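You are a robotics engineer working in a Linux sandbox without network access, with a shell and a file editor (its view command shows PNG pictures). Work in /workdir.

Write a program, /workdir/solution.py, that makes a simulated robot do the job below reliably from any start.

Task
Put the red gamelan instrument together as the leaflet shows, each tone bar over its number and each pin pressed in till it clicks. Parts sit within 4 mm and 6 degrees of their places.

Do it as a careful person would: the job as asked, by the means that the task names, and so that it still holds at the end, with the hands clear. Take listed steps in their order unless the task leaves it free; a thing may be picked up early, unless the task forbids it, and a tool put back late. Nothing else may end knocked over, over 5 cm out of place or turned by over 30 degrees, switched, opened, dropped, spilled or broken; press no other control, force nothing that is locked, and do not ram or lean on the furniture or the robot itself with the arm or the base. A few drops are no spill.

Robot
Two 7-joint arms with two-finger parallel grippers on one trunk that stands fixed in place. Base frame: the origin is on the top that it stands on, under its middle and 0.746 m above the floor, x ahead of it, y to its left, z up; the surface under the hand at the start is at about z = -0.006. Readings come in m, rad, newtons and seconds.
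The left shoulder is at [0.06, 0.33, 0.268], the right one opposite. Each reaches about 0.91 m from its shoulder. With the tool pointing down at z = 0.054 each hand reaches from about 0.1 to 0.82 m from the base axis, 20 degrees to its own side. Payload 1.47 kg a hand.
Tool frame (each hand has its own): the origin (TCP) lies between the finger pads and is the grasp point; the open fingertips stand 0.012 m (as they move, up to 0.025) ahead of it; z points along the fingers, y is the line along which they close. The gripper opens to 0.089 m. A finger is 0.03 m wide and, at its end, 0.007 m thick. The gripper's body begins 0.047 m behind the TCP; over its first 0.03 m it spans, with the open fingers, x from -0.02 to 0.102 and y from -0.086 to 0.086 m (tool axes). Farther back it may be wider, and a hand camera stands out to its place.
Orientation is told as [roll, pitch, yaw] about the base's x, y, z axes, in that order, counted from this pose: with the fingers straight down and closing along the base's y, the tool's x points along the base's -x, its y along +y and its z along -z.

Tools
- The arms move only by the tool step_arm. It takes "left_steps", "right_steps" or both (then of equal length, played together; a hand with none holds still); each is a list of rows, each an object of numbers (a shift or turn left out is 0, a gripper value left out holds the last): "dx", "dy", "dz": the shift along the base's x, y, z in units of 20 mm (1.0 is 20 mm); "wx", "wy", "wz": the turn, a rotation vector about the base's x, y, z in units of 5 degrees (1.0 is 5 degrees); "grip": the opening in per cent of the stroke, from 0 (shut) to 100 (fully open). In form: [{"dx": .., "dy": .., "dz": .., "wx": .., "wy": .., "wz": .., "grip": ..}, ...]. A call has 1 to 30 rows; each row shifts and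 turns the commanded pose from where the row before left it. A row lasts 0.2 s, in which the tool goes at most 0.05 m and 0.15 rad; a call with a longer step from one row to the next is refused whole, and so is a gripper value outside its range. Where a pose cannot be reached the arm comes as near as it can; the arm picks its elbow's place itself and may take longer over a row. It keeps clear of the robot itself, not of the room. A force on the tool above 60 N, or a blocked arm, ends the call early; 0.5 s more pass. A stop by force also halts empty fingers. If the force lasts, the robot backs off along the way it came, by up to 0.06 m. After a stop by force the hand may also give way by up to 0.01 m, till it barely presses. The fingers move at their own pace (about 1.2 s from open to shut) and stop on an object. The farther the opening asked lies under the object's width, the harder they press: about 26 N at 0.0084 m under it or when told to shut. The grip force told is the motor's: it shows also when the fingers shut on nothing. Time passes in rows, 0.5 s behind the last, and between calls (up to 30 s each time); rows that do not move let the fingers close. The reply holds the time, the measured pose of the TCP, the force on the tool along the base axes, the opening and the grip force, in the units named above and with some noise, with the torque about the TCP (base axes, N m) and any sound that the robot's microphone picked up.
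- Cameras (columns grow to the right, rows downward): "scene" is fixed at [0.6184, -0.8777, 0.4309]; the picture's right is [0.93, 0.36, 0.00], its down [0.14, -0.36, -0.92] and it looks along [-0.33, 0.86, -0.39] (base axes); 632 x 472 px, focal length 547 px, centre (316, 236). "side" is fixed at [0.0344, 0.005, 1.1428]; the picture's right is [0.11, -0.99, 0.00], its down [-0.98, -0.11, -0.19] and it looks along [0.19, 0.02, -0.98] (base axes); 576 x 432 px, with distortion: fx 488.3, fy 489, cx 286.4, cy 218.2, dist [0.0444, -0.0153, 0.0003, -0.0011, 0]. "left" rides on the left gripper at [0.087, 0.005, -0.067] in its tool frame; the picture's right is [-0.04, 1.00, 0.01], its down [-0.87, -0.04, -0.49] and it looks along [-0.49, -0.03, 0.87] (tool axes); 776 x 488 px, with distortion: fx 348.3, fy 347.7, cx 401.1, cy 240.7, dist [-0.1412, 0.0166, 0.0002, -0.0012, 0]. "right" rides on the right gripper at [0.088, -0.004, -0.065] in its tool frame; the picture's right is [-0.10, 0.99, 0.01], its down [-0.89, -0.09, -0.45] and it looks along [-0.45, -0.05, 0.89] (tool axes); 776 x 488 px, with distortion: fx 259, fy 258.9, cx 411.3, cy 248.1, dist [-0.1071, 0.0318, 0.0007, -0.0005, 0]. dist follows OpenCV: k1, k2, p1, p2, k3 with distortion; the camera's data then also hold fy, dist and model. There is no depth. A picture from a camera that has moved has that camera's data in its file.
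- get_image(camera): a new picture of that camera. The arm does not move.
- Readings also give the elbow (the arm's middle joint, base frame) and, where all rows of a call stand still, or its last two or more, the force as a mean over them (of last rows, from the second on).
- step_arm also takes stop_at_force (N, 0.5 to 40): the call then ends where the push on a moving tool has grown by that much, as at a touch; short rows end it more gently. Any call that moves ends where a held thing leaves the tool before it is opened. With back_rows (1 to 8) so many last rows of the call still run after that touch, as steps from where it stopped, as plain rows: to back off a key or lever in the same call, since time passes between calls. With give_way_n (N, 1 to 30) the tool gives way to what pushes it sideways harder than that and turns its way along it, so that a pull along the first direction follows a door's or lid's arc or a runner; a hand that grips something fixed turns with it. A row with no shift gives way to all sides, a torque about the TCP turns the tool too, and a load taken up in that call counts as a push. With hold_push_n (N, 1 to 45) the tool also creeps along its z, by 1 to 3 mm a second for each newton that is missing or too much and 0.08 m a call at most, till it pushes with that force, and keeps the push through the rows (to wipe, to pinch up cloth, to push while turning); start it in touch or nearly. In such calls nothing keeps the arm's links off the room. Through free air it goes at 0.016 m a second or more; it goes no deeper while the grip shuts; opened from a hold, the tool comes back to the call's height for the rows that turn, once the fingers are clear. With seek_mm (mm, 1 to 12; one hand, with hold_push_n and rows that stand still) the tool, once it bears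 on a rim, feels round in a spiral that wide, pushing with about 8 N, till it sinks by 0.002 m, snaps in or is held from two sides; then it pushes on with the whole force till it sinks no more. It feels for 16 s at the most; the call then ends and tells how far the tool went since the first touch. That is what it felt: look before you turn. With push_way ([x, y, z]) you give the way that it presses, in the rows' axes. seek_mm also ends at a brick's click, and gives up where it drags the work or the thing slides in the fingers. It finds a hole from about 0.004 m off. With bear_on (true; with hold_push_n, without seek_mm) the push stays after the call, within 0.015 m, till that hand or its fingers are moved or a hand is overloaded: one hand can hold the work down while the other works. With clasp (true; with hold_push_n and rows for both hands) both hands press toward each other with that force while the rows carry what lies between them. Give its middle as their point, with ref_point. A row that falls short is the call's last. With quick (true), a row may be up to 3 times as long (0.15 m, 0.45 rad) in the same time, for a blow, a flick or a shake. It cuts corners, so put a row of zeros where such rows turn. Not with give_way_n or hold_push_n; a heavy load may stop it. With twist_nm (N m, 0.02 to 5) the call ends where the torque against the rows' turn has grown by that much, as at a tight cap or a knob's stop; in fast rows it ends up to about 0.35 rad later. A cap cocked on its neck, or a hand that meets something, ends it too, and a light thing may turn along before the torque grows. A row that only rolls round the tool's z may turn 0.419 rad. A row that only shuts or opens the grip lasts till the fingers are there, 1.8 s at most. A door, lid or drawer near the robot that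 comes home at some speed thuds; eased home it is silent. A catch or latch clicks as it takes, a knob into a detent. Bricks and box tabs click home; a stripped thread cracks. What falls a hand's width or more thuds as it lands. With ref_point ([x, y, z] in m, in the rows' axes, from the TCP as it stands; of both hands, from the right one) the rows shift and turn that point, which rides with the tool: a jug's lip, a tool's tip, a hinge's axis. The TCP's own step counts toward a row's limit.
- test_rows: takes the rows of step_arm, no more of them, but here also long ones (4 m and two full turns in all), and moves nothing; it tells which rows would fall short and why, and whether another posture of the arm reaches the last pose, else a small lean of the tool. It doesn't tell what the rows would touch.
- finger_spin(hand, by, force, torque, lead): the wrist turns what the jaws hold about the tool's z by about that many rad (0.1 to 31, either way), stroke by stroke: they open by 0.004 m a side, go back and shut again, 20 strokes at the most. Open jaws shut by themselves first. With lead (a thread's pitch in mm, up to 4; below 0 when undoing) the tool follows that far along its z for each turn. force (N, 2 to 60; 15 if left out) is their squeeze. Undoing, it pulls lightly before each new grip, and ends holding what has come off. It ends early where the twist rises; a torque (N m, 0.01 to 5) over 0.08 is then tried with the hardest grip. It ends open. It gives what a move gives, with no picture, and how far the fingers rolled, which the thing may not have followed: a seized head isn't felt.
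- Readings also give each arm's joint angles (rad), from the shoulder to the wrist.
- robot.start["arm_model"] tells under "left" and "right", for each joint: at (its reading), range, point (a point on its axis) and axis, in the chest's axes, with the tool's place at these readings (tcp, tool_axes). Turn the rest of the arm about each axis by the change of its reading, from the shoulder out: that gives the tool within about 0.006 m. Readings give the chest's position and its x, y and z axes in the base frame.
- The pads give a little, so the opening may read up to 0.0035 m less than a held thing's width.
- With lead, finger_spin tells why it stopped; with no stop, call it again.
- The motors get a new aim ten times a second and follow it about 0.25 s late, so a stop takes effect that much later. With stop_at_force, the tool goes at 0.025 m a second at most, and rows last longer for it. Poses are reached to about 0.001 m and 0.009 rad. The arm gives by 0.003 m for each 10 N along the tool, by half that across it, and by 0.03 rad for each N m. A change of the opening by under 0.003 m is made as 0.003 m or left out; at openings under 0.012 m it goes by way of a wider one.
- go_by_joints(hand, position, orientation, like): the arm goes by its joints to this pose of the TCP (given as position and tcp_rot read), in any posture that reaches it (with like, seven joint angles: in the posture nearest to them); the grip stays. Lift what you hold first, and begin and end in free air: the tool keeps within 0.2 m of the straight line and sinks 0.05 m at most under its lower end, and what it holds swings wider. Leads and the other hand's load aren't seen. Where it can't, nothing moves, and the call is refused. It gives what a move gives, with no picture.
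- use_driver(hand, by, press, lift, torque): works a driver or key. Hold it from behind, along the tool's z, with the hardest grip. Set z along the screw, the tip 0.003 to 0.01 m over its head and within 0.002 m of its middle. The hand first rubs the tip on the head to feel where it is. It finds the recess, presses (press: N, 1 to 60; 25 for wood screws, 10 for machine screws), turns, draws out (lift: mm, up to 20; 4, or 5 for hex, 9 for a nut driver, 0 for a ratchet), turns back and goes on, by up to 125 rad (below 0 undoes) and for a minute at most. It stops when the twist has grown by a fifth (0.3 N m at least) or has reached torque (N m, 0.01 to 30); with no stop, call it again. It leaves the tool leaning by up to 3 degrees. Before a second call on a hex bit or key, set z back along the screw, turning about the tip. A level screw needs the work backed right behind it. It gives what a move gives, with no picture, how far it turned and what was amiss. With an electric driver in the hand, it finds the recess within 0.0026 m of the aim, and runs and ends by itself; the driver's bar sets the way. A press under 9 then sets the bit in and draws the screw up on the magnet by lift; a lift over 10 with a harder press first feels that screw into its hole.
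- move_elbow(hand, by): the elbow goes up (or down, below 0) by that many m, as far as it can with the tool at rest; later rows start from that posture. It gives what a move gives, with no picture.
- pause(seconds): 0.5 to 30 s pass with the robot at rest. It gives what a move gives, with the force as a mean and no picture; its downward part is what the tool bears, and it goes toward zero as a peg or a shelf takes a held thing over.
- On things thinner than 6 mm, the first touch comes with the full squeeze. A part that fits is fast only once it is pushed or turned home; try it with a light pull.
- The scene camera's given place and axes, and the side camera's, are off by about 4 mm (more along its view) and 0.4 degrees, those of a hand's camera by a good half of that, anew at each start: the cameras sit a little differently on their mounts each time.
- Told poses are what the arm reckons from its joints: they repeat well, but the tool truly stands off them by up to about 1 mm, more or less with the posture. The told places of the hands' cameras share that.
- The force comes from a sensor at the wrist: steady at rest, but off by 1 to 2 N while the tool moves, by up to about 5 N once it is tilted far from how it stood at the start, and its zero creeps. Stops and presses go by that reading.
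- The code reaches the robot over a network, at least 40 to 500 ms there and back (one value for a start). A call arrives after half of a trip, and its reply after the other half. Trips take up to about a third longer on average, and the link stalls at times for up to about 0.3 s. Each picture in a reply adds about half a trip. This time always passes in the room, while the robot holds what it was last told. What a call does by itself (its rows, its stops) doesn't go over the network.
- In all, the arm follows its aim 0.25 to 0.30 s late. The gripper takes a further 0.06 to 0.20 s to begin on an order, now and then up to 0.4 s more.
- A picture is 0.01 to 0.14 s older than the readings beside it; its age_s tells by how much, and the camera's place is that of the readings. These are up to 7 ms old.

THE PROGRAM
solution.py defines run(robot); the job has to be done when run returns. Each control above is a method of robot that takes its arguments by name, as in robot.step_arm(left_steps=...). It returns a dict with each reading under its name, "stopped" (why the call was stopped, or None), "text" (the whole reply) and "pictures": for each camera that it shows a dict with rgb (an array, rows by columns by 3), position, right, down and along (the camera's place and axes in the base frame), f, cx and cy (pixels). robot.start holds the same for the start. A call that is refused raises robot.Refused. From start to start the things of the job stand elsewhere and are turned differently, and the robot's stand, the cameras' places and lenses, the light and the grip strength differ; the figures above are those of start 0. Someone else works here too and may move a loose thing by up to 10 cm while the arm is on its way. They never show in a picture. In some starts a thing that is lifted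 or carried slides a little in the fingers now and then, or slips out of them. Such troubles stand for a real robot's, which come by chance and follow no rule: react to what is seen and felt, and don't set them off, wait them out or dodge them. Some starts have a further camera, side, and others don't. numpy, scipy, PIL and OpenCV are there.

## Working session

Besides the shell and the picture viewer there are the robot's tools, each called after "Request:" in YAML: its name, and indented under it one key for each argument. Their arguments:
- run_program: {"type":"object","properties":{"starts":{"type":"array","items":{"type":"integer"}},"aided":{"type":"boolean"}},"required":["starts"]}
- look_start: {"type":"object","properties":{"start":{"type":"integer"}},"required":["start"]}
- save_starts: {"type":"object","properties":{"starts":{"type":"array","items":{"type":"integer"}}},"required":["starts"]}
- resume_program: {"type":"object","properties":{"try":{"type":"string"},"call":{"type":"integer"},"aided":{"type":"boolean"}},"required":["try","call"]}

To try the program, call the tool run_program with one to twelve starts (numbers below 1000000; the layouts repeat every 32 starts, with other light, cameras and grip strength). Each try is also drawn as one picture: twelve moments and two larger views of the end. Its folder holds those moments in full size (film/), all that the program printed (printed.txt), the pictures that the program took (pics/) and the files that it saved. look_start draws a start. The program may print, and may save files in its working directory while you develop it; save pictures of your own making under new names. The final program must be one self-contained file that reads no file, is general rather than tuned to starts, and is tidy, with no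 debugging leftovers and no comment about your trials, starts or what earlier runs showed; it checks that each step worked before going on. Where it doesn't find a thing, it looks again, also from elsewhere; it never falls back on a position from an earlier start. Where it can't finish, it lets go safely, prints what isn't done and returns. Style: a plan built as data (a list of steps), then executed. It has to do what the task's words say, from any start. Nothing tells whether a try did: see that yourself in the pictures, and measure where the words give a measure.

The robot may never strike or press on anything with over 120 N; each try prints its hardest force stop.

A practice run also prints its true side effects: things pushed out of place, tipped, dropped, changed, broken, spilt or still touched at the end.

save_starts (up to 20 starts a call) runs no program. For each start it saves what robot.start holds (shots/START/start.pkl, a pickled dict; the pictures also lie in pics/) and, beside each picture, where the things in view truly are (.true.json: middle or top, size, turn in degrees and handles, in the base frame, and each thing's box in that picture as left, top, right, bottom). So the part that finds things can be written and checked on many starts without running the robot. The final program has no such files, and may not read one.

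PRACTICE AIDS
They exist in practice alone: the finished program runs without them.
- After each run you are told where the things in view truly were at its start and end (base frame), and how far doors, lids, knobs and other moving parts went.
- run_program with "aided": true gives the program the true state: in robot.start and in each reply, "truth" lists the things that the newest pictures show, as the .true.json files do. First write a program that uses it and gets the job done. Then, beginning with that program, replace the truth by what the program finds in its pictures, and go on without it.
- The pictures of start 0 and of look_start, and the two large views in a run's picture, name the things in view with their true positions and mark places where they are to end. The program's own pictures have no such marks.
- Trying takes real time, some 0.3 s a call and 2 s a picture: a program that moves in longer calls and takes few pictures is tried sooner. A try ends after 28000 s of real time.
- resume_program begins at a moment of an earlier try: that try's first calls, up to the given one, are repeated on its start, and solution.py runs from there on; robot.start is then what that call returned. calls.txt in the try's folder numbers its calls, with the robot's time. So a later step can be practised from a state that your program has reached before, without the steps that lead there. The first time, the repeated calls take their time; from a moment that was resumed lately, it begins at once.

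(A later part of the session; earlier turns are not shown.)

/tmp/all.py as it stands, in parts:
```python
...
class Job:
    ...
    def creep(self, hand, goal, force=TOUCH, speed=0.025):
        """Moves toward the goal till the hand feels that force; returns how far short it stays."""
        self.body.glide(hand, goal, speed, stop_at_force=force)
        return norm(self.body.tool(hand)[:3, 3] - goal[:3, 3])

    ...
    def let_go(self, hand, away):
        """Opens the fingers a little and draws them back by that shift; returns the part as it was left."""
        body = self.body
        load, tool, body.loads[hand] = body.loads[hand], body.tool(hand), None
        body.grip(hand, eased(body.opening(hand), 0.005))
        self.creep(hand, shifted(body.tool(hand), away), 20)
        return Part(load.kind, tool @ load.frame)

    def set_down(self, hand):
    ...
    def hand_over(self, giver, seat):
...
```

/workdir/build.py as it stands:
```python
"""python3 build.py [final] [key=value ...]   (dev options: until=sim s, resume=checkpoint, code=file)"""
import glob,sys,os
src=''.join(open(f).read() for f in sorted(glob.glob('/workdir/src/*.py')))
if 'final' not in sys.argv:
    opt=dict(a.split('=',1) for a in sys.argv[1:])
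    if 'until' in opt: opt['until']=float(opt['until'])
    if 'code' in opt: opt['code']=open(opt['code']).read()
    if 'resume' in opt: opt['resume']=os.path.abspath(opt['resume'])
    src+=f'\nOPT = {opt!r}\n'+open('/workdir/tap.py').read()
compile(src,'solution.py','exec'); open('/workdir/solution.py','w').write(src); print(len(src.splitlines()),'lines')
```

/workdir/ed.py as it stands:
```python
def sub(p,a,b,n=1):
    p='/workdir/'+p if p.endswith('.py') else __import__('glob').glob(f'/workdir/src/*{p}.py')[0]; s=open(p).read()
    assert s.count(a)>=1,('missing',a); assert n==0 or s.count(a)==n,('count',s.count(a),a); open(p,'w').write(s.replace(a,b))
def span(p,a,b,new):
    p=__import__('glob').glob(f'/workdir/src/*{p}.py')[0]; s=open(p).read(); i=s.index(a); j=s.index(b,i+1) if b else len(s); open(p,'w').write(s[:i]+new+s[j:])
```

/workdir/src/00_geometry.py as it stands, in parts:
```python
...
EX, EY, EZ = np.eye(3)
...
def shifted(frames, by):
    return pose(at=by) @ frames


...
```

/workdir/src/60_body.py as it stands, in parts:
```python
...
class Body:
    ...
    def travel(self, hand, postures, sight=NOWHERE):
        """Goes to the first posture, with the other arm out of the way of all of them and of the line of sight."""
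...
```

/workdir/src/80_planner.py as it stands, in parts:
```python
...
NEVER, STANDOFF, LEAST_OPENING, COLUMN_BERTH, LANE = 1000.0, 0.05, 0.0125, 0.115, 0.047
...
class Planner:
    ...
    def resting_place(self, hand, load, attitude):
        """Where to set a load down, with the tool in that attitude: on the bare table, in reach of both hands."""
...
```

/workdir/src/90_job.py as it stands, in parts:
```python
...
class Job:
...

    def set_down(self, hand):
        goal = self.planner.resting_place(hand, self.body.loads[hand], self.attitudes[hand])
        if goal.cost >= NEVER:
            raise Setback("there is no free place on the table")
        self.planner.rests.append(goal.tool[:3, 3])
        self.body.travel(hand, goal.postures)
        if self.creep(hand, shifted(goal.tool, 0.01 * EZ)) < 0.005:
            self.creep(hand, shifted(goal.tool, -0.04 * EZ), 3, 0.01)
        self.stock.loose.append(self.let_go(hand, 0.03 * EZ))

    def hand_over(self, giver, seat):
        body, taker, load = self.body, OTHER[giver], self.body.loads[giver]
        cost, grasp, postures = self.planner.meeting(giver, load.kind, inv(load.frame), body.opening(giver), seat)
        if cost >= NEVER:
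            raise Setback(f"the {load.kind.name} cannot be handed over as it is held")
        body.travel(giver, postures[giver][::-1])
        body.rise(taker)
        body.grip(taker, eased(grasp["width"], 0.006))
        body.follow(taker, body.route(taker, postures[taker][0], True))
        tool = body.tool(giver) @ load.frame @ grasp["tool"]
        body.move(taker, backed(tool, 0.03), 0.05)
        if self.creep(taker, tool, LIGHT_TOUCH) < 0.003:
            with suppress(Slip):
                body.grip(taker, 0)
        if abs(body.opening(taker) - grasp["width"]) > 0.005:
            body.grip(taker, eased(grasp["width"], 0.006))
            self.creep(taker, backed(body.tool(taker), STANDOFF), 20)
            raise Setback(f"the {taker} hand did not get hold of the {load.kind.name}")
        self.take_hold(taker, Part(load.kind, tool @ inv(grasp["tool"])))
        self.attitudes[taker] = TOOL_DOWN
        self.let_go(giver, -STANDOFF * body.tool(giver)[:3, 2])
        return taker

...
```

```bash
cd /workdir && ./py exp/pk.py 024_start40:106 110 024_start43:88 024_start44:80 024_start57:62 024_start59:100 025_start55:67 2>&1 | cut -c1-260; for a in "024_start40 600 604" "024_start40 618 622" "024_start43 432 436" "024_start57 281 285" "025_start55 292 296"; do ./lg $a 140; echo; done; cp v/a.png v/b.png;  MISS=1 ./py exp/why.py 025_start55:125 129 133 025_start53:122 126 2>&1 | cut -c1-200
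```

```text
024_start40:106 <pin [449.497 -49.856   4.675] 0.92> true [] table -2.4 sc 0.943 axis [ 0.042 -0.999 -0.   ] lean 10.0 tcp [452.587 -38.778  24.814]
110 <pin [449.592 -50.912   4.675] 0.92> true [] table -2.4 sc 0.943 axis [ 0.037 -0.999 -0.   ] lean 10.0 tcp [452.166 -24.771  24.814]
024_start43:88 <pin [504.519 288.355   1.059] 0.63> true [] table -6.2 sc 0.973 axis [-0.967  0.256 -0.   ] lean 14.0 tcp [504.857 293.632  19.931]
024_start44:80 <pin [347.804 472.172   6.38 ] 0.87> true [] table -0.6 sc 0.931 axis [-0.994  0.107  0.   ] lean 0.0 tcp [358.54  471.021  25.023]
024_start57:62 <pin [ 471.158 -398.716    1.   ] 0.86> true [] table -6.0 sc 0.928 axis [ 0.115 -0.993 -0.   ] lean 0.0 tcp [ 469.926 -388.026   19.663]
024_start59:100 <pin [521.234  99.389  -2.418] 0.90> true [] table -9.7 sc 0.966 axis [ 0.309 -0.951  0.   ] lean 0.0 tcp [517.773 110.047  16.008]
025_start55:67 <pin [464.551  12.008   1.032] 0.83> true [] table -6.0 sc 0.933 axis [-0.99  -0.143  0.   ] lean 0.0 tcp [444.541  11.48   20.535]
[600 1094s] l st [0 0 0] p [461.2 -38.3 173.4] F [-0.4 -0.2 0. ] w 11.9
[601 1099s] l st [0.1 -0.1 -99.3] sf=6.0 p [460.8 -38.5 73.4] F [-0.3 -0.2 0. ] w 11.9
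[603 1101s] l st [-8.2 -0.3 -48.6] sf=4.0 p [456.2 -38.2 43. ] F [-0.2 0.2 1.1] w 11.9 TOUCH
[604 1104s] l st [8.6 0.5 49.3] sf=20 p [465.1 -37.4 91.7] F [-0.3 -0.1 -0.2] w 11.9
[604 1104s] !! pick_up e106 the fingers did not get hold of the pin
[604 1104s] !! carry_out e103 the fingers did not get hold of the pin

[618 1129s] l go p [461.1 -25.4 173.9] F [-0.1 -0.3 0. ] w 11.9
[619 1135s] l st [-0.3 1. -99.8] sf=6.0 p [460.4 -24.2 74.1] F [-0.2 -0.4 0. ] w 11.9
[621 1138s] l st [-8.2 -0.6 -49.3] sf=4.0 p [456.5 -25.7 42.8] F [-0.6 -0.3 0.7] w 11.9 TOUCH
[622 1140s] l st [8.7 0.3 49.2] sf=20 p [464.5 -24.9 92.9] F [-0.6 -0.3 0.1] w 11.9
[622 1140s] !! pick_up e110 the fingers did not get hold of the pin
[622 1140s] !! carry_out e107 the fingers did not get hold of the pin

[432 767s] l st [0 0 0] p [501.9 281.3 174. ] F [0.4 -0.8 0.8] w 60.5
[433 772s] l st [-0.1 0.6 -105.6] sf=6.0 p [502. 281.8 68.6] F [0.4 -0.8 1. ] w 60.5
[435 775s] l st [2.9 11.8 -48.7] sf=4.0 p [505.2 292.1 26.6] F [0.4 -0.9 1. ] w 60.5 TOUCH
[436 778s] l st [-3. -11.7 48.5] sf=20 p [501.4 280.1 76. ] F [0.5 -0.9 0.8] w 60.5
[436 778s] !! pick_up e88 the fingers did not get hold of the pin
[436 778s] !! carry_out e85 the fingers did not get hold of the pin

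[281 648s] r st [0.1 -0.1 -98.2] sf=6.0 p [469.7 -387.7 70.1] F [-0.3 -0.3 0. ] w 16.7
[283 652s] r st [0.2 -0.3 -50.4] sf=4.0 p [470. -387.9 19.3] F [-0.1 -0.3 0.1] w 16.7
[284 653s] r st [0 0 0] p [470. -387.8 19.5] F [-0.1 -0.1 0. ] w 0.0
[285 656s] r st [0. 0. 50.] sf=20 p [469.4 -388. 69.2] F [0. -0.1 0.1] w 0.0
[285 656s] !! pick_up e62 the fingers did not get hold of the pin
[285 656s] !! carry_out e59 the fingers did not get hold of the pin

[292 534s] l st [0 0 0] p [444.6 11.4 168.4] F [-0.3 -0.3 0.3] w 28.9
[293 539s] l st [-0.1 0.1 -97.9] sf=6.0 p [444.8 11.3 70.8] F [-0.2 -0.2 0.2] w 28.9
[295 541s] l st [-0.3 0.2 -50.3] sf=4.0 p [444.2 11.3 41.2] F [-0.2 -0.4 0.9] w 28.9 TOUCH
[296 544s] l st [0.1 0.1 50. ] sf=20 p [444.6 11.4 91.6] F [-0.3 -0.4 0.4] w 28.9
[296 544s] !! pick_up e67 the fingers did not get hold of the pin
[296 544s] !! carry_out e64 the fingers did not get hold of the pin

025_start55:125 <scroll [549.048 355.416  12.689] 0.62> -> Way(5.2 right use 1 c 0.3 w 16 o 22) 1.5s
     Way(4.4 left use 1 c 0.3 w 16 o 22) seated 38.8 fix 25.4 foot 325.0 loose 332.6 clut 1.7 floor 1.2 lean 30 y [1. 0. 0.] x 19
     Way(2.2 left use 2 c 0.2 w 40 o 46) seated 112.6 fix 2.9 foot 346.9 loose 468.0 clut 5.3 floor 11.9 lean 0 y [1. 0. 0.] x -52
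129 <scroll [548.936 355.657  12.689] 0.66> -> Way(8.1 left use 1 c 2.7 w 16 o 22) 1.2s
     Way(7.3 left use 1 c 2.7 w 16 o 22) seated 58.7 fix 29.0 foot 325.4 loose 329.9 clut 4.2 floor 12.9 lean 15 y [-1. -0. -0.] x -22
     Way(2.9 left use 2 c 0.2 w 70 o 82) seated 125.4 fix 1.5 foot 363.4 loose 453.8 clut 10.9 floor 1.6 lean 20 y [ 0.81 -0.5   0.3 ] x -29
133 <scroll [549.045 355.45   12.689] 0.57> -> Way(9.7 right use 1 c 2.8 w 16 o 22) 1.4s
     Way(9.0 left use 1 c 2.8 w 16 o 22) seated 43.7 fix 31.3 foot 322.8 loose 328.4 clut 5.5 floor 9.3 lean 30 y [1. 0. 0.] x 19
     Way(3.2 left use 2 c 0.2 w 70 o 82) seated 125.5 fix 1.5 foot 363.6 loose 453.6 clut 11.1 floor 1.6 lean 20 y [ 0.81 -0.5   0.3 ] x -29
025_start53:122 <scroll [464.819 295.309  12.573] 0.59> -> Way(5.7 left use 1 c 2.5 w 17 o 29) 0.7s
     Way(4.9 left use 1 c 2.5 w 17 o 29) seated 59.8 fix 8.1 foot 312.4 loose 498.0 clut 4.9 floor 17.9 lean 0 y [-1. -0.  0.] x -20
     Way(0.3 left use 2 c 0.1 w 65 o 77) seated 26.6 fix 7.0 foot 233.2 loose 535.6 clut 20.9 floor 15.1 lean 0 y [ 0.87 -0.5   0.  ] x -33
126 <scroll [464.959 295.621  12.573] 0.58> -> Way(8.3 left use 1 c 2.5 w 17 o 29) 0.9s
     Way(7.5 left use 1 c 2.5 w 17 o 29) seated 60.0 fix 7.9 foot 312.5 loose 498.4 clut 4.9 floor 17.9 lean 0 y [-1. -0.  0.] x -20
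     Way(0.3 left use 2 c 0.1 w 65 o 77) seated 26.7 fix 7.0 foot 233.3 loose 481.9 clut 29.8 floor 15.1 lean 0 y [-0.87  0.5   0.  ] x 33
```

View /workdir/v/b.png

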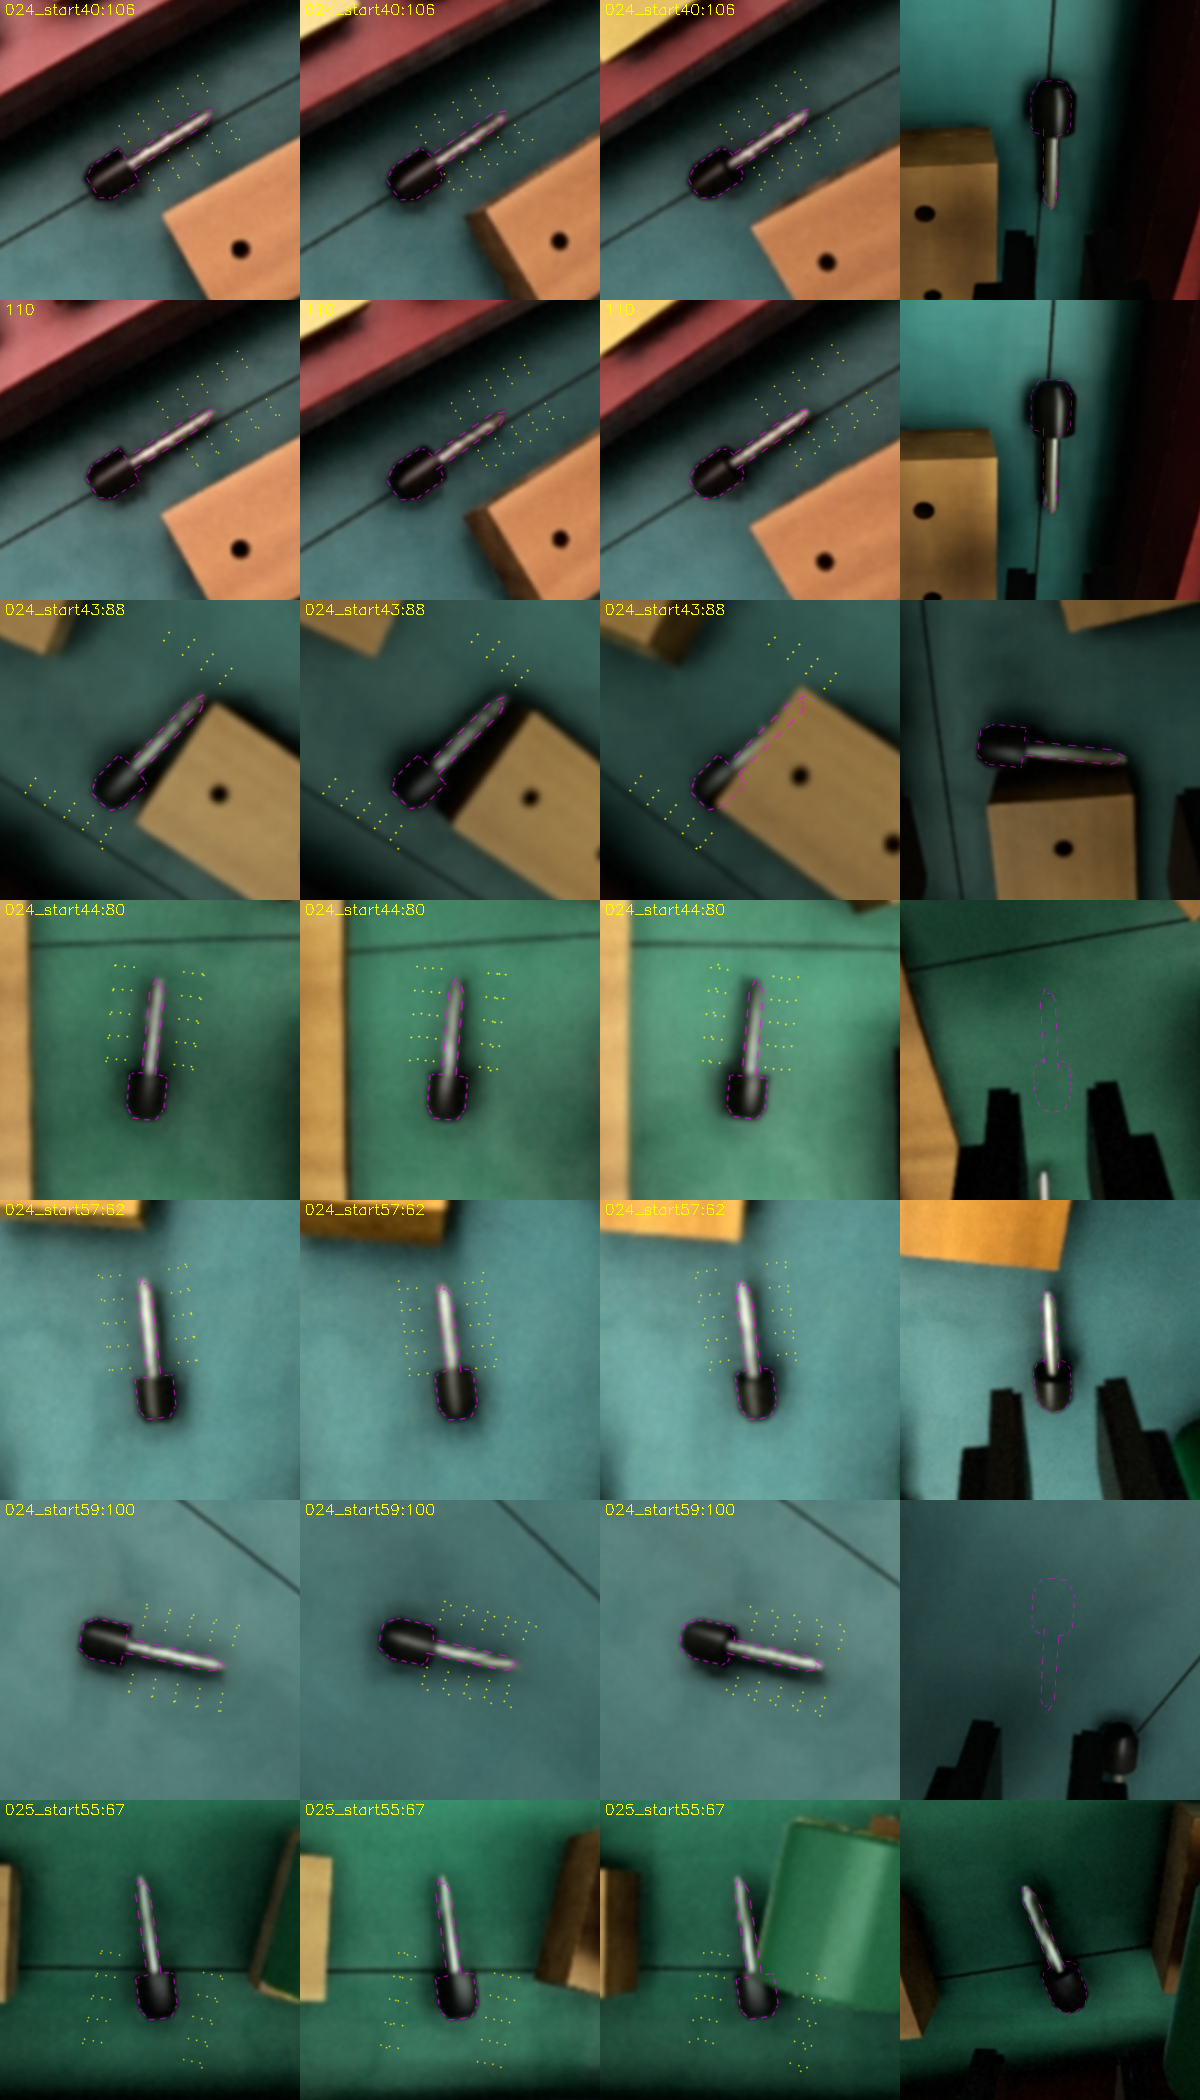

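```bash
cd /workdir && cat src/40_kinds.py
```

```text
# --------------------------------------------------------------------------
# The kinds of parts: how they look, lie and are held. Each has its length along y.
# --------------------------------------------------------------------------

UPRIGHT, HALF_TURN = turn(EX, np.pi / 2), pose(turn(EZ, np.pi))
LEVEL = np.array([1, 1, 0, 0, 0, 1])
FIT, PASS, SHIFT = range(3)
GRASP = np.dtype([("use", int), ("tool", float, (4, 4)), ("width", float), ("cost", float)])
BLACK = Paint((-0.5, -1.2, -1.1), (0, -0.33, -0.12), (1.25, 0.17, 0.3))
STEEL = Paint((4.2, -2.3, -0.7), (1.25, -0.28, -0.1), (FAR, 0.12, 0.32), middling=True)
GLINT = Paint((2.0, -1.7, 2.2), STEEL.low, STEEL.high)
GOLD = Paint((1.2, 1.8, -1.0), (1.25, -0.15, 0.2), (FAR, 0.48, FAR))
KNOB = Paint((-2.5, 0, 1.6), (0, -0.33, -0.12), (1.65, 0.42, 0.5))
HOLE = Paint((-1.0, -1.0, 0.5))
JADE = Paint((-1.8, 6.0, -4.2), (0, -FAR, 0.22), (FAR, -0.3, FAR))
CURL = Paint((3.0, 0, 0), (1.25, -0.45, 0.25), (FAR, 0.15, FAR))
WOOD = Paint((2.0, 0, -1.2), (1.15, -0.05, 0.33), (FAR, 0.4, FAR))
BROWN = Paint((3.0, -4.8, 1.4), (1.05, 0.27, 0.2), (1.65, 0.75, FAR), middling=True)


def spun_points(profile, step):
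    """Points on the body that the half profile (radius, y) sweeps about y."""
    rim = np.unique(outline(profile, step, closed=False).reshape(-1, 3), axis=0)
    return carry(pose(turn(EY, around(8))), rim).reshape(-1, 3)


def drawn_points(segments, half, layers):
    """Points on the body that is the outline drawn out along z."""
    rim = segments[:, 0]
    face = np.concatenate([rim, rim.mean(0) + 0.66 * (rim - rim.mean(0)), rim.mean(0) + 0.33 * (rim - rim.mean(0))])
    return np.concatenate([face + z * EZ for z in np.linspace(-half, half, layers)])


def both_sides(profile, step, paint, depth, bulge):
    """The two pieces of a round shape that a half profile gives; seen aslant, its ends bulge."""
    right = outline(profile, step, closed=False)
    return [(side, paint, depth, bulge * np.sqrt(np.max(side[..., 0] ** 2) - side[..., 0] ** 2), True)
            for side in (right, right[::-1, ::-1] * [-1, 1, 1])]


def spots(view, paint, size, z, wanted):
    """Where, at height z, the picture shows spots of that paint and size; the clearest first."""
    sigma = max(0.35 * size * view.focal[0] / (view.eye[2] - z), 1.0)
    value = view.log @ paint.tint.astype(np.float32)
    response = cv2.GaussianBlur(value, (0, 0), 0.6 * sigma) - cv2.GaussianBlur(value, (0, 0), 1.6 * sigma)
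    response = cv2.GaussianBlur(np.clip(response, 0, 0.8) * paint.suits(view.log), (0, 0), 0.6 * sigma)
    peaks = (response == ndimage.maximum_filter(response, int(2 * sigma + 4))) & (response > 0.06)
    points = view.at_height(np.argwhere(peaks)[:, ::-1], z)
    keep = wanted(points) & view.sees(points)
    return top_few(points[keep], response[peaks][keep], 40)


class Part:
    """A part as it was last seen."""

    def __init__(self, kind, frame, score=1.0, views=()):
        self.kind, self.frame, self.score, self.views = kind, frame, score, views

    @property
    def points(self):
        return carry(self.frame, self.kind.points)

    @property
    def corners(self):
        return carry(self.frame, box(*zip(self.kind.points.min(0), self.kind.points.max(0))))

    @property
    def centre(self):
        return carry(self.frame, self.kind.shape.centre)

    def overlap(self, others):
        """How much of the part lies over the others in its views; a phantom is pieced together from them."""
        return np.mean([KDTree(unit(cloud(others) - view.eye)).query(unit(self.points - view.eye))[0]
                        < 0.002 / norm(self.centre - view.eye) for view in self.views])


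def cloud(parts):
    return np.concatenate([np.full((1, 3), FAR)] + [part.points for part in parts])


def clearest(parts):
    return max(parts, key=lambda part: part.score)


class Kind:
    """What all kinds share: a clue leads to poses, which are tried against several views.

    A clue is (paint, size, poses about the spot); heights are those that a spot may have. A match
    that scores enough is worth a closer look; one that scores sure is believed.
    A grasp is of use to FIT the part, to PASS it to the other hand, or just to SHIFT it.
    """
    view_count, view_spread, heart, spins, shift_cost, freedom = 4, 0.1, np.zeros(3), pose()[None], 8, np.ones(6)

    def __init__(self, scale):
        self.scale, self.family = scale, [self]

    def pinches(self, use, y, depth, x=(0,), roll=(0,), yaw=(0,), tilt=(0,), slide=(0,), toll=0):
        """Grasps that come from +z and close along x, but for these mm and degrees; first values are best."""
        lists = y, depth, x, roll, yaw, tilt, slide
        y, depth, x, roll, yaw, tilt, slide = values = np.array(combos(*lists), float)
        cost = toll + np.array([0.03, 0.25, 0.03, 0, 0.003, 0.005, 0.06]) @ np.abs(values - values[:, :1])
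        rot = turn(EY, roll * DEGREE) @ turn(EZ, yaw * DEGREE) @ turn(EX, tilt * DEGREE) @ axes(-EZ, EY)
        tips = pose(rot, np.c_[x, y, 0 * x] * MM * self.scale) @ pose(at=np.c_[slide, 0 * x, depth] * MM * self.scale)
        tips = np.concatenate([tips, tips @ HALF_TURN])
        local = carry(inv(tips), self.points)
        between_pads = (np.abs(local[..., 0]) < FINGER_HALF + 0.0015) & (local[..., 2] < 0.002)
        low, high = local[..., 1].min(1, where=between_pads, initial=FAR), local[..., 1].max(1, where=between_pads, initial=-FAR)
        grasps = np.zeros(len(tips), GRASP)
        grasps["use"], grasps["cost"], grasps["width"] = use, np.tile(cost, 2), np.clip(high - low, 0, STROKE)
        grasps["tool"] = tips @ pose(at=np.c_[0 * low, (low + high) / 2, -tip_reach(grasps["width"])])
        return grasps[(high > low) & (high - low < STROKE - 0.01)]

    def guesses(self, views, table_z, wanted):
        """For each spot, the poses that suit its own picture best, at each height that it may have."""
        heights = table_z + self.scale * np.array(self.heights)
        for view, (paint, size, rests) in itertools.product(views, self.clues):
            for spot in spots(view, paint, size, heights[0], wanted):
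                frames = shifted(rests, spot)
                scores = self.rough.match([view], frames, self.slack)
                if scores.max() > 0.6 * self.enough:
                    ways = (heights - heights[0])[:, None] * (view.eye - spot) / (view.eye - spot)[2]
                    yield shifted(top_few(frames, scores, 4)[:, None], ways).reshape(-1, 4, 4)

    def find(self, views, table_z, wanted, tries, others=(), again=()):
        """The parts in the wanted region, besides those others; some may have been found again already."""
        leads, found, kept = [], [*others, *again], list(others)
        for frames in self.guesses(views, table_z, wanted):
            near = best_views(views, carry(frames[0], self.shape.middles), self.view_count)
            above = carry(frames, self.shape.middles)[..., 2].min(1) > table_z - 0.005
            scores = self.rough.match(near, frames, self.slack) * above
            leads.append((scores.max(), top_few(frames, scores, 3), near))
        for _, frames, near in sorted(leads, key=lambda lead: -lead[0]):
            rivals = [part.score for part in found if near and self.same(frames[0], part.frame, near)]
            if near and len(found) < tries + len(others) + len(again) and len(rivals) < 2 and max(rivals, default=0) < 0.65:
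                found.append(self.polish(near, frames))
        found = [part.kind.settle(part, table_z) for part in found[len(others):] if part.score > self.enough]
        for part in sorted(found, key=lambda part: -part.score):
            rests = -0.005 < part.points[:, 2].min() - table_z < 0.09
            if rests and part.overlap(kept) < 0.42 and not any(self.same(part.frame, other.frame, part.views) for other in kept):
                kept.append(part)
        return kept[len(others):]

    def settle(self, part, table_z):
        """The part laid level and, if it is about that low, on the table, provided that its pictures agree."""
        upward = np.abs(part.frame[2, :3]) == np.abs(part.frame[2, :3]).max()
        up = part.frame[:3, :3] @ (upward * np.sign(part.frame[2, :3]))
        frame = pose(turn(unit(np.cross(up, EZ)), np.arccos(min(up[2], 1))), part.centre) @ shifted(part.frame, -part.centre)
        gap = carry(frame, self.points)[:, 2].min() - table_z
        lies = abs(gap) < 0.007
        spread = np.r_[np.where(upward & lies, 1e-5, 0.003), np.where(upward, 0.1, 1e-5)]
        frame, _ = self.shape.fit(part.views, shifted(frame, -gap * lies * EZ), spread)
        score = self.shape.match(part.views, frame, 0.002)
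        agrees = score > part.score - (0.1 if lies or up[2] > 0.99 else 0.02)
        return Part(self, frame, max(score, part.score), part.views) if agrees else part

    def seen_near(self, views, frame):
        """Where the views show a part that should have this pose, slid on the level; None if they don't."""
        frames, _ = self.shape.climb(views, np.array([frame] * 3), np.geomspace(0.008, 0.002, 8), LEVEL)
        upward = np.abs(frame[2, :3]) > 0.7
        spread = np.r_[np.where(upward, 0.0003, 0.001), np.where(upward, 0.02, 0.003)]
        fits = [self.shape.fit(views, start, spread, (6, 4, 3, 2)) for start in (frame, *frames)]
        seen, share = max(fits, key=lambda fit: fit[1] + 0.15 * (fit is fits[0]))
        return seen if share > 0.4 else None

    def sits(self, views, seat):
        seen = self.seen_near(views, seat)
        return seen is not None and norm(carry(seen - seat, self.points)).max() < 0.0045

    def shows(self, view, frame):
        """Whether this one close view shows the part in about that pose."""
        fitted, share = self.shape.fit([view], frame, [0.0003] * 3 + [0.003] * 3, (6, 4, 3))
        return share > 0.35 or self.shape.match([view], np.array([fitted, frame]), 0.003).max() > 0.3

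    def polish(self, views, frames):
        frames, scores = self.shape.climb(views, frames, np.geomspace(1.2 * self.slack, 0.002, 7), self.freedom)
        frame, _ = self.shape.fit(views, frames[scores.argmax()], 1e-6 + self.freedom * np.repeat([0.003, 0.1], 3), (3, 2, 2))
        if self.shape.is_round:
            frame = pose(axes(frame[:3, 1], EZ + 1e-6)[:, [1, 2, 0]], frame[:3, 3])
        return Part(self, frame, self.shape.match(views, frame, 0.002), views)

    def same(self, a, b, views):
        """Whether the two poses cover each other in so many views that they are one thing."""
        a, b = carry(a, self.heart), carry(b, self.heart)
        return np.mean([norm(np.cross(a - b, unit(a - view.eye))) < self.apart for view in views]) > 0.4


class Bar(Kind):
    """The frame lies in the middle; the number reads with +y as its top."""
    heights = (0.025, 0.004, 0.045, 0.063)
    slack, enough, sure, apart = 0.004, 0.35, 0.55, 0.025
    NUMBERS = [[(-5, 7), (1, 11), (1, -10), (-5, -10), (7, -10)],
               [(-6, 7), (-2, 10.5), (3, 10), (6, 6), (4, 1), (-4, -6), (-6, -10), (7, -10)],
               [(-6, 7), (-1, 10.5), (5, 8), (5, 3), (-1, 0.5), (6, -3), (6, -7), (0, -10), (-6, -7)],
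               [(8, -5), (-8, -5), (3, 11), (3.5, -11)],
               [(6, 10.5), (-4, 10.5), (-5, 1), (1, 3), (6, 0), (6, -6), (0, -10), (-6, -7)],
               [(5, 8), (0, 10.5), (-5, 6), (-6, -3), (-2, -10), (4, -9), (6, -4), (3, 2), (-5, 0)],
               [(-7, 10.5), (6, 10.5), (0, -1), (-2, -11)]]

    def __init__(self, scale, index, family):
        self.name, self.scale, self.family = f"tone bar {index + 1}", scale, family
        self.hole_y, half = scale * BAR_HOLE_Y[index], BAR_HOLE_Y[index] + 0.026
        side, end = (outline(line, 0.013, closed=False) for line in ([(0.019, -half), (0.019, half)], [(-0.019, -half), (0.019, -half)]))
        pieces = [(side, GOLD, 0.008, 0.004, False), (end, GOLD, 0.008, 0.004, False),
                  (circle(0.004, 6) - BAR_HOLE_Y[index] * EY, HOLE, 0.004, 0.004, False)]
        pieces += [(segments * [-1, -1, 1], *rest) for segments, *rest in pieces]
        self.shape, self.rough = Shape(pieces, scale), Shape(pieces[:4], scale)
        self.points = scale * drawn_points(rectangle(0.019, half, 0.004), 0.004, 2)
        self.clues = [(HOLE, 0.008, pose(turn(EZ, around(72))) @ pose(at=self.hole_y * EY))]
        self.number = scale * (outline(np.array(self.NUMBERS[index]) * MM, MM, closed=False).mean(1) + 0.004 * EZ)
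        self.grasps = np.concatenate(
            [self.pinches(use, y=(0, -11, 11, -22, 22, -33, 33, -44, 44), depth=(4.5, 3)) for use in (FIT, SHIFT)]
            + [self.pinches(use, y=side * np.array([10, 0, 20, -10]), depth=(depth, depth - 1.5), tilt=[side * tilt], toll=4)
               for use in (FIT, SHIFT) for side in (1, -1) for tilt, depth in ((15, 0.5), (28, -3), (40, -6.5))]
            + [self.pinches(SHIFT, y=(-42, 42), depth=[6], roll=(-15, 15, -25, 25), tilt=(0, -15, 15, -30, 30), toll=6)])

    def polish(self, views, frames):
        """Tells the bars apart by their length, counted from the hole that gave the clue."""
        frame = top_few(*self.rough.climb(views, frames, [self.slack] * 3), 1)[0]
        trials = [(bar, frame @ pose(at=(bar.hole_y - self.hole_y) * EY)) for bar in self.family]
        trials.sort(key=lambda trial: -trial[0].shape.match(views, trial[1], self.slack))
        part = clearest([Kind.polish(bar, views, frame[None]) for bar, frame in trials[:3]])
        part.frame = max((part.frame, part.frame @ HALF_TURN), key=lambda f: part.kind.ink(views, f))
        return part

    def ink(self, views, frame):
        """How much ink lies along the strokes of the number."""
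        strokes = carry(frame, self.number)
        return -sum(view.colour(strokes)[:, :2].mean() for view in views if view.sees(frame[:3, 3]))


class Knob(Kind):
    """The head of a pin that stands in a hole, in wood or brass; nothing else of the pin shows then."""
    heights, freedom = (0.042, 0.036, 0.049, 0.078, 0.086, 0.094), np.array([1, 1, 1, 0, 0, 0])
    slack, enough, apart = 0.003, 0.6, 0.009

    def __init__(self, scale):
        super().__init__(scale)
        self.shape = self.rough = Shape([(arc - 0.002 * EZ, KNOB, 0.003, 0.0065, True) for arc in np.split(circle(0.007, 16), 8)], scale)
        self.points, self.clues = self.shape.middles, [(Paint(KNOB.tint), 0.015, pose()[None])]


class Pin(Kind):
    """The frame lies in the middle of the head; the shaft points along -y."""
    name = "pin"
    heights = (0.0075, 0.018, 0.03, 0.042, 0.063, 0.075, 0.095)
    slack, enough, sure, apart = 0.003, 0.35, 0.58, 0.009
    spins, shift_cost = pose(turn(EY, around(24))), 5.5
    HEAD = np.array([(2.5, -8), (6, -8), (7.5, -8), (7.5, 4), (6.6, 5.2), (4.5, 8), (0, 8)]) * MM
    SHAFT = np.array([(0.6, -42), (2.5, -37), (2.5, -25), (2.5, -8)]) * MM

    def __init__(self, scale):
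        super().__init__(scale)
        dark = 0.9 * self.HEAD
        pieces = [*both_sides(dark[:4], 0.004, BLACK, 0.005, 1.06), *both_sides(dark[3:], 0.006, BLACK, 0.005, 0.95),
                  *both_sides(self.SHAFT[:3], 0.006, STEEL, 0.0025, 0), *both_sides(self.SHAFT[2:], 0.005, STEEL, 0.0025, 0),
                  (outline([(-MM, -0.04), (MM, -0.04)], 1, closed=False), STEEL, 0.003, 0, True)]
        self.shape = self.rough = Shape(pieces, scale, True, 0.3, STEEL, lambda head, up: 0.6 * head ** 3 * (up > 0.97))
        self.knob = Knob(scale)
        self.points = scale * spun_points(np.concatenate([self.SHAFT, self.HEAD[1:]]), 0.003)
        lying = pose(turn(EZ, around(48)))
        leaning = [pose(turn(EZ, around(count)) @ turn(EX, slope * DEGREE)) for count, slope in ((24, -40), (16, 35), (12, 65), (1, 90), (1, -90))]
        self.clues = [(BLACK, 0.015, np.concatenate([lying, *leaning])),
                      (GLINT, 0.005, np.concatenate([lying @ pose(at=y * EY) for y in np.arange(0.012, 0.04, 0.005)]))]
        slides, rolls = (0, -5, 5, -10, 10, -13, 13, -17, 17), (0, -14, 14, -26, 26, -38, 38)
        endwise = self.pinches(SHIFT, y=[-17], depth=(6, 4.5, 3), roll=rolls, yaw=(90, 82, 98, 75, 105), slide=slides, toll=1)
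        ends = carry(inv(endwise["tool"]), scale * box([0], (self.SHAFT[0, 1], 0), [0]))
        self.grasps = np.concatenate([
            *(self.pinches(FIT, y=[0], depth=[5.5 - abs(tilt) / 30], roll=range(0, 180, 15), tilt=[tilt - 90],
                           slide=[0.3 * tilt], toll=abs(tilt) / 60) for tilt in (0, 15, -15, 30, -30)),
            self.pinches(PASS, y=(-28, -33, -39, -44), depth=(6.5, 4.5, 3), roll=(0, -10, 10, -20, 20, -30, 30), tilt=(0, -12, 12, 25)),
            *(self.pinches(use, y=(-35, -40), depth=np.array([6, 4.5]) / np.cos(tilt * DEGREE), yaw=yaws, tilt=[tilt], slide=[15.5], toll=2)
              for tilt in (35, 44) for use, yaws in ((PASS, [0]), (SHIFT, (20, -20, 40, -40)))),
            self.pinches(PASS, y=[-36], depth=(12, 6), roll=range(0, 360, 30), tilt=(45, 65, 90), toll=1),
            self.pinches(SHIFT, y=[-2], depth=(6, 4, 2.5), roll=rolls[:3], tilt=(0, -15, 15, -30, 30, -42, 42, -60), slide=slides),
            self.pinches(SHIFT, y=[-8], depth=(6, 4, 2.5), roll=rolls[:5], yaw=(20, -20, 45, -45), slide=slides, toll=0.3),
            endwise[(np.abs(ends[..., 0]) < FINGER_HALF + np.array([-0.0015, 0.001])).all(1)]])
        self.grasps = self.grasps[(self.grasps["use"] != PASS) | (self.grasps["width"] < 0.008)]

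    def find(self, views, table_z, wanted, tries, others=(), again=()):
        standing = [Part(self, knob.frame @ pose(UPRIGHT), knob.score, knob.views) for knob in self.knob.find(views, table_z, wanted, tries, others)]
        return standing + super().find(views, table_z, wanted, tries, [*others, *standing], again)

    def shows(self, view, frame):
        return super().shows(view, frame) or (frame[2, 1] > 0.99 and self.knob.shows(view, pose(at=frame[:3, 3])))

    def sits(self, views, seat):
        """A pin need not be pressed home yet."""
        knob = self.knob.polish(views, pose(at=seat[:3, 3] + box([0], [0], (0, 0.007, 0.014))))
        return knob.score > 0.5 and norm(knob.frame[:3, 3] - seat[:3, 3]) < PIN_ENGAGED * self.scale


class Scroll(Kind):
    """The frame lies in the middle of the shoulder; the tenon points along -y, the head leans to -x."""
    name = "scroll"
    heights, view_count, heart = (0.035, 0.021, 0.05, 0.065), 6, np.array([-0.01, 0.034, 0])
    slack, enough, sure, apart, view_spread = 0.006, 0.23, 0.42, 0.03, 0.16
    BODY = np.array([(14, 0), (14, 19), (5.5, 34), (4, 40), (3, 56), (-1, 63), (-10, 70.5), (-16, 71.5),
                     (-26, 69.5), (-31, 67), (-37, 56), (-39, 47), (-34, 28), (-21, 13), (-16.5, 0)]) * MM
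    TENON = np.array([(-8.8, -1), (-8.8, -18), (-6.8, -22), (6.8, -22), (8.8, -18), (8.8, -1)]) * MM
    EYE = np.array([-18.7, 50.6, 0]) * MM

    def __init__(self, scale):
        super().__init__(scale)
        angle = np.linspace(1, 11.35 ** 1.6, 18) ** (1 / 1.6)
        curl = (2.55 + angle[:, None] * 5 / np.pi) * heading(angle)[:, :2] + self.EYE[:2] / MM
        line = outline(np.concatenate([curl, [(-1.2, 5)]]) * MM, 0.009, closed=False)
        edge = 0.0009 * unit(np.cross(line[:, 1] - line[:, 0], EZ))[:, None]
        pieces = [(outline(self.BODY, 0.009, closed=False), JADE, 0.008, 0.02, True),
                  (outline(self.TENON, 0.006), WOOD, 0.006, 0.0137, True),
                  (np.concatenate([line + edge, (line - edge)[:, ::-1]]), CURL, 0.0009, 0.02, False)]
        self.shape, self.rough = (Shape(some, scale, False, 1, WOOD, lambda body, up: 0.9 * body * (up > 0.7)) for some in (pieces, pieces[:2]))
        self.points = scale * np.concatenate([drawn_points(outline(self.BODY, 0.004), 0.02, 9),
                                              drawn_points(outline(self.TENON, 0.004), 0.0137, 6)])
        flips = turn(EX, np.array([0, np.pi]))
        tips = np.concatenate([flips, UPRIGHT @ turn(EZ, np.array([0, 62, -45, -105]) * DEGREE)])
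        rests, whirls = (pose((turn(EZ, around(24))[:, None] @ turns).reshape(-1, 3, 3)) for turns in (tips, flips))
        self.clues = [(JADE, 0.05, rests @ pose(at=-self.heart))]
        self.tumbles = pose(at=self.heart) @ pose(Rotation.random(1200, 0).as_matrix()) @ pose(at=-self.heart)
        self.whirls = pose(at=scale * self.EYE) @ whirls @ pose(at=-scale * self.EYE)
        self.grasps = np.concatenate([
            self.pinches(FIT, x=[-12], y=[55], depth=(12, 7), roll=[90], tilt=(-90, -72, -108, -55, -125)),
            self.pinches(PASS, y=(-20, -24), depth=(12, 7, 2), roll=(0, 90, 180, 270), tilt=(0, 15, 30)),
            self.pinches(PASS, y=[-27], depth=(4, 0), roll=(0, 90, 180, 270), tilt=[-20], toll=9),
            self.pinches(SHIFT, x=[-15], y=(48, 56), depth=(8, 0), roll=(0, 180, 20, 160, 200, 340),
                         yaw=(0, -30, 30, -60, 60), tilt=(0, -20, 20, -38, 38)),
            self.pinches(SHIFT, x=[-12], y=(38, 50), depth=(4, -4), roll=[90], tilt=range(-180, 180, 20))])
        self.grasps = self.grasps[(self.grasps["use"] != PASS) | (self.grasps["width"] < 0.028 * scale)]

    def shows(self, view, frame):
        """Seen edge on, a scroll has little outline to go by; then its colour tells."""
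        points = carry(frame, self.points[self.points[:, 1] > 0.005] * 0.85 + 0.15 * self.heart)
        return super().shows(view, frame) or np.mean(JADE.suits(view.colour(points)) + ~view.sees(points) > 0.5) > 0.6

    def polish(self, views, frames):
        """A scroll may lean any way, and looks much alike when whirled about its round head: all such turns are tried."""
        hits = [super().polish(views, frames)]
        frames, scores = self.rough.climb(views, frames, [self.slack] * 4)
        frame = frames[scores.argmax()]
        for turns in (self.tumbles, self.whirls, self.tumbles, self.whirls):
            if scores.max() > 0.3 and clearest(hits).score < 0.7:
                frames = top_few(frame @ turns, self.rough.match(views, frame @ turns, 1.3 * self.slack), 24)
                frames, _ = self.rough.climb(views, frames, np.geomspace(1.3, 0.6, 5) * self.slack)
                frames = top_few(*self.shape.climb(views, frames, [0.6 * self.slack]), 4)
                hits += [Kind.polish(self, views, frame[None]) for frame in frames]
                frame = clearest(hits).frame
        return clearest(hits)


class Mallet(Kind):
    """The frame lies in the middle; the head is at +y."""
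    name = "mallet"
    heights = (0.022, 0.017, 0.028, 0.036)
    slack, enough, sure, apart, spins = 0.005, 0.35, 0.5, 0.05, pose(turn(EY, around(36)))
    HANDLE = np.array([(0, -90), (6.5, -89), (6.5, 65)]) * MM
    HEAD = np.array([(6.5, 65), (12, 65), (17.5, 73), (17.5, 82), (12, 90), (0, 90)]) * MM

    def __init__(self, scale):
        super().__init__(scale)
        pieces = both_sides(self.HANDLE, 0.014, BROWN, 0.005, 1) + both_sides(self.HEAD, 0.007, WOOD, 0.008, 0.75)
        self.shape = self.rough = Shape(pieces, scale, True)
        self.points = scale * spun_points(np.concatenate([self.HANDLE, self.HEAD[1:]]), 0.004)
        self.clues = [(WOOD, 0.028, pose(turn(EZ, around(90))) @ pose(at=-0.0775 * scale * EY))]
        self.grasps = np.concatenate([self.pinches(FIT, y=(14, 8, 2), depth=(7, 5), roll=(0, -10, 10, -20, 20)),
                                      self.pinches(SHIFT, y=(30, 44, 0, -25), depth=(6, 4), roll=(0, -20, 20, -35, 35),
                                                   tilt=(0, -20, 20, -35, 35))])

    def sits(self, views, seat):
        """The cradles leave the mallet free lengthwise, so that is measured closely."""
        part = self.polish(views, seat[None])
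        miss = carry(part.frame - seat, box([0], (-0.04, 0.04), [0]))
        return part.score > self.enough and norm(miss).max() < 0.005 and abs(miss[0] @ seat[:3, 1]) < 0.0023
```

```bash
cd /workdir && cat src/70_stock.py; sed -n 1,60p src/00_geometry.py
```

```text
# --------------------------------------------------------------------------
# Keeping track of the parts
# --------------------------------------------------------------------------

TILES = np.array([(-0.17, 0.14, 0), (-0.15, 0.42, 0), (0.17, 0.42, 0), (0.13, 0.14, 0)])
SIDE = {"left": np.array([1, 1, 1]), "right": np.array([1, -1, 1])}


class Stock:
    """Where the parts were last seen, and the looking that keeps this up to date."""

    def __init__(self, body, room):
        self.body, self.room = body, room
        self.loose, self.overviews = [], []

    @property
    def believed(self):
        return [part for part in self.loose if part.score > part.kind.sure - 0.04]

    def measure_room(self):
        """Finds the furniture and the trough, and takes pictures of the whole table."""
        body, room, views = self.body, self.room, []
        for hand in HANDS:
            views += body.sweep([hand], (0.31, 0.08, 0) * SIDE[hand] + self.jitter(0.02), [(0, 0.04, 0.5) * SIDE[hand]])
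        room.find_trough(views)
        views.append(body.look("scene"))
        room.find_furniture(views)
        for hand in HANDS[::-1]:
            x, y, z = room.trough[:3, 3]
            q, _ = body.arms[hand].solve(pose(TOOL_DOWN, [(x, np.clip(0.05 * SIDE[hand][1], y - 0.12, y + 0.12), z + 0.15)]))
            for q[0, 6] in np.copysign(1.9, body.joints(hand)[6]) * np.array([1, 0, -1]):
                body.travel(hand, q)
                views.append(body.look(hand))
            views += self.scan(TILES * SIDE[hand])
        room.calibrate(views)
        room.find_furniture(views)
        self.overviews = views[3:]
        for view in self.overviews:
            view.block(room.screens)

    def jitter(self, size):
        return self.body.random.uniform(-size, size, 3) * [1, 1, 0]

    def scan(self, tiles, height=0.38):
        """Pictures from above of these places, which are told from the trough's middle."""
        views = []
        for tile in tiles:
            with suppress(NoWay):
                views += self.body.sweep(HANDS, np.append(self.room.trough[:2, 3], self.room.table_z) + tile, [height * EZ])
        return views

    def take_stock(self, kind, views, tries, centre=np.zeros(3), radius=FAR):
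        """Brings what is known of this kind's family within the radius in line with the views."""
        def wanted(points):
            return (norm((points - centre)[..., :2]) < radius) & self.room.on_table(points)

        earlier = [part for part in self.loose if part.kind in kind.family and wanted(part.centre)]
        earlier = {part: near for part in earlier if (near := best_views(views, part.points, kind.view_count))}
        self.loose = [part for part in self.loose if part not in earlier]
        others = [Part(part.kind, part.frame) for part in self.loose + self.room.seated if part.kind in kind.family]
        again = [part.kind.polish(near, part.frame[None]) for part, near in earlier.items()]
        fresh = kind.family[len(kind.family) // 2].find(views, self.room.table_z, wanted, tries, others, again)
        self.loose += fresh
        return fresh

    def views_round(self, part):
        """Close pictures of the part from three sides; for a pin they go along the gaps between the things."""
        along, back = part.frame[:3, 1], self.room.trough[:3, 1]
        across = unit(np.cross(along, EZ) if abs(along[2]) < 0.7 else part.frame[:3, 2] * [1, 1, 0])
        across = self.room.trough[:3, 0] if isinstance(part.kind, Pin) else across
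        outward = back * np.sign(back @ (part.centre - self.room.trough[:3, 3]))
        offsets = -part.kind.view_spread * across, 0.03 * outward, part.kind.view_spread * across
        offsets = [offset + 0.265 * EZ + self.jitter(0.01) for offset in offsets]
        return self.body.sweep(HANDS, part.centre, offsets, along * isinstance(part.kind, Mallet))

    def seek(self, kind, reluctance):
        """Looks till parts of this kind show clearly: where they were, round there, then all over the table."""
        sure, phantoms = kind.sure, [np.full(3, FAR)]
        for _ in range(30):
            leads = [part for part in self.loose
                     if part.kind is kind and (part.score > sure or norm((phantoms - part.centre)[:, :2]).min() > 0.04)]
            if not leads:
                if sure < kind.enough + 0.03:
                    break
                tiles = np.concatenate([TILES * SIDE[hand] for hand in HANDS])
                self.take_stock(kind, self.scan([tile + self.jitter(0.1) for tile in tiles for _ in range(2)], 0.3), 30)
                sure, phantoms = sure - 0.06, phantoms[:1]
                continue
            lead = min(leads, key=lambda part: reluctance(part) - 10 * min(part.score, sure))
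            phantoms.append(lead.centre)
            with suppress(NoWay):
                views = self.views_round(lead)
                clear = [part for part in self.take_stock(kind, views, 4, lead.centre, 0.07) if part.kind is kind and part.score > sure]
                if clear:
                    return clear, views
                if lead.score > sure:
                    self.take_stock(kind, views, 12, lead.centre, 0.2)
            if lead in self.loose:
                self.loose.remove(lead)
        raise Missing(f"no {kind.name} is in sight")

    def sits(self, step, views):
        """Whether the views show the step's part in its seat."""
        return step.kind.sits(views, self.room.trough_drift(views) @ self.room.place(step.seat))

    def inspect(self, step):
        """The same, from new pictures all round the seat; a trough that has been moved is found again."""
        views = self.views_round(Part(step.kind, self.room.place(step.seat)))
        try:
            self.room.follow_trough(views)
        except Setback:
            self.room.follow_trough(self.scan(box([0], (-0.12, 0, 0.12), [0]), 0.45), 0.13)
            views = self.views_round(Part(step.kind, self.room.place(step.seat)))
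        return self.sits(step, views)

    def elbow_room(self, points):
        """How far the bare table top reaches round each of the points."""
        steps = np.arange(-0.9, 0.9, 0.005)
        cells = box(steps, steps, [self.room.table_z]).reshape(len(steps), len(steps), 3)
        bare = np.any([view.sees(cells) & (view.colour(cells) @ (GREEN - RED) > 0.15) for view in self.overviews], 0)
        bare = ndimage.binary_closing(bare) & self.room.on_table(cells, 0.03)
        for part in self.loose:
            bare[tuple(np.searchsorted(steps[:-1], part.points[:, :2].T - 0.0025))] = False
        return ndimage.map_coordinates(0.005 * ndimage.distance_transform_edt(bare), (points[..., :2].T + 0.9) / 0.005, order=1).T


import itertools
from collections import Counter, namedtuple
from contextlib import suppress

import cv2
import numpy as np
from scipy import ndimage
from scipy.spatial import ConvexHull, KDTree
from scipy.spatial.transform import Rotation

MM, DEGREE, FAR = 0.001, np.pi / 180, 9.0
HANDS = ("left", "right")
OTHER = {"left": "right", "right": "left"}
EX, EY, EZ = np.eye(3)


class Setback(Exception):
    """A step did not work out; it may be tried again. This uses up so many of its attempts."""
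    attempts = 1


class Missing(Setback):
    """A part was not found anywhere on the table."""
    attempts = 4


class Slip(Setback):
    """A part has left the hand that held it."""


class NoWay(Setback):
    """An arm cannot get to where it was to go."""


# --------------------------------------------------------------------------
# Geometry. Poses are 4 x 4 matrices; all helpers take stacks of them, too.
# --------------------------------------------------------------------------

def norm(v):
    return np.linalg.norm(v, axis=-1)


def unit(v):
    v = np.asarray(v, float)
    return v / np.maximum(norm(v), 1e-12)[..., None]


def pose(rot=np.eye(3), at=(0, 0, 0)):
    rot, at = np.asarray(rot), np.asarray(at)
    out = np.zeros(np.broadcast_shapes(rot.shape[:-2], at.shape[:-1]) + (4, 4))
    out[..., :3, :3], out[..., :3, 3], out[..., 3, 3] = rot, at, 1
    return out


def inv(frames):
    return np.linalg.inv(frames)


def carry(frames, points):
    """Points given in the frames, told in the frames' parent."""
```

```bash
cd /workdir && head -8 src/00_geometry.py && cat > /tmp/e.py <<'E'
from ed import *
span('job','''    def set_down(self, hand):''','''    def hand_over(''','''    def set_down(self, hand):
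        """Lowers the load onto a free place on the table or, with none in reach, onto what is below it."""
        body = self.body
        goal = self.planner.resting_place(hand, body.loads[hand], self.attitudes[hand])
        tool = goal.tool if goal.cost < NEVER else shifted(body.tool(hand), (goal.tool - body.tool(hand))[2, 3] * EZ)
        self.planner.rests.append(tool[:3, 3])
        if goal.cost < NEVER:
            body.travel(hand, goal.postures)
        if self.creep(hand, shifted(tool, 0.01 * EZ)) < 0.005:
            self.creep(hand, shifted(tool, -0.04 * EZ), 3, 0.01)
        self.stock.loose.append(self.let_go(hand, 0.03 * EZ))

''')
E
PYTHONPATH=. python3 /tmp/e.py; python3 build.py until=2600; ls runs/025_start48; du -sh runs
```

```text
import itertools
from collections import Counter, namedtuple
from contextlib import suppress

import cv2
import numpy as np
from scipy import ndimage
from scipy.spatial import ConvexHull, KDTree
2111 lines
calls.txt
d
film
film.png
joints.txt
log.txt
pics
printed.txt
solution.py
texts.txt
15G	runs
```

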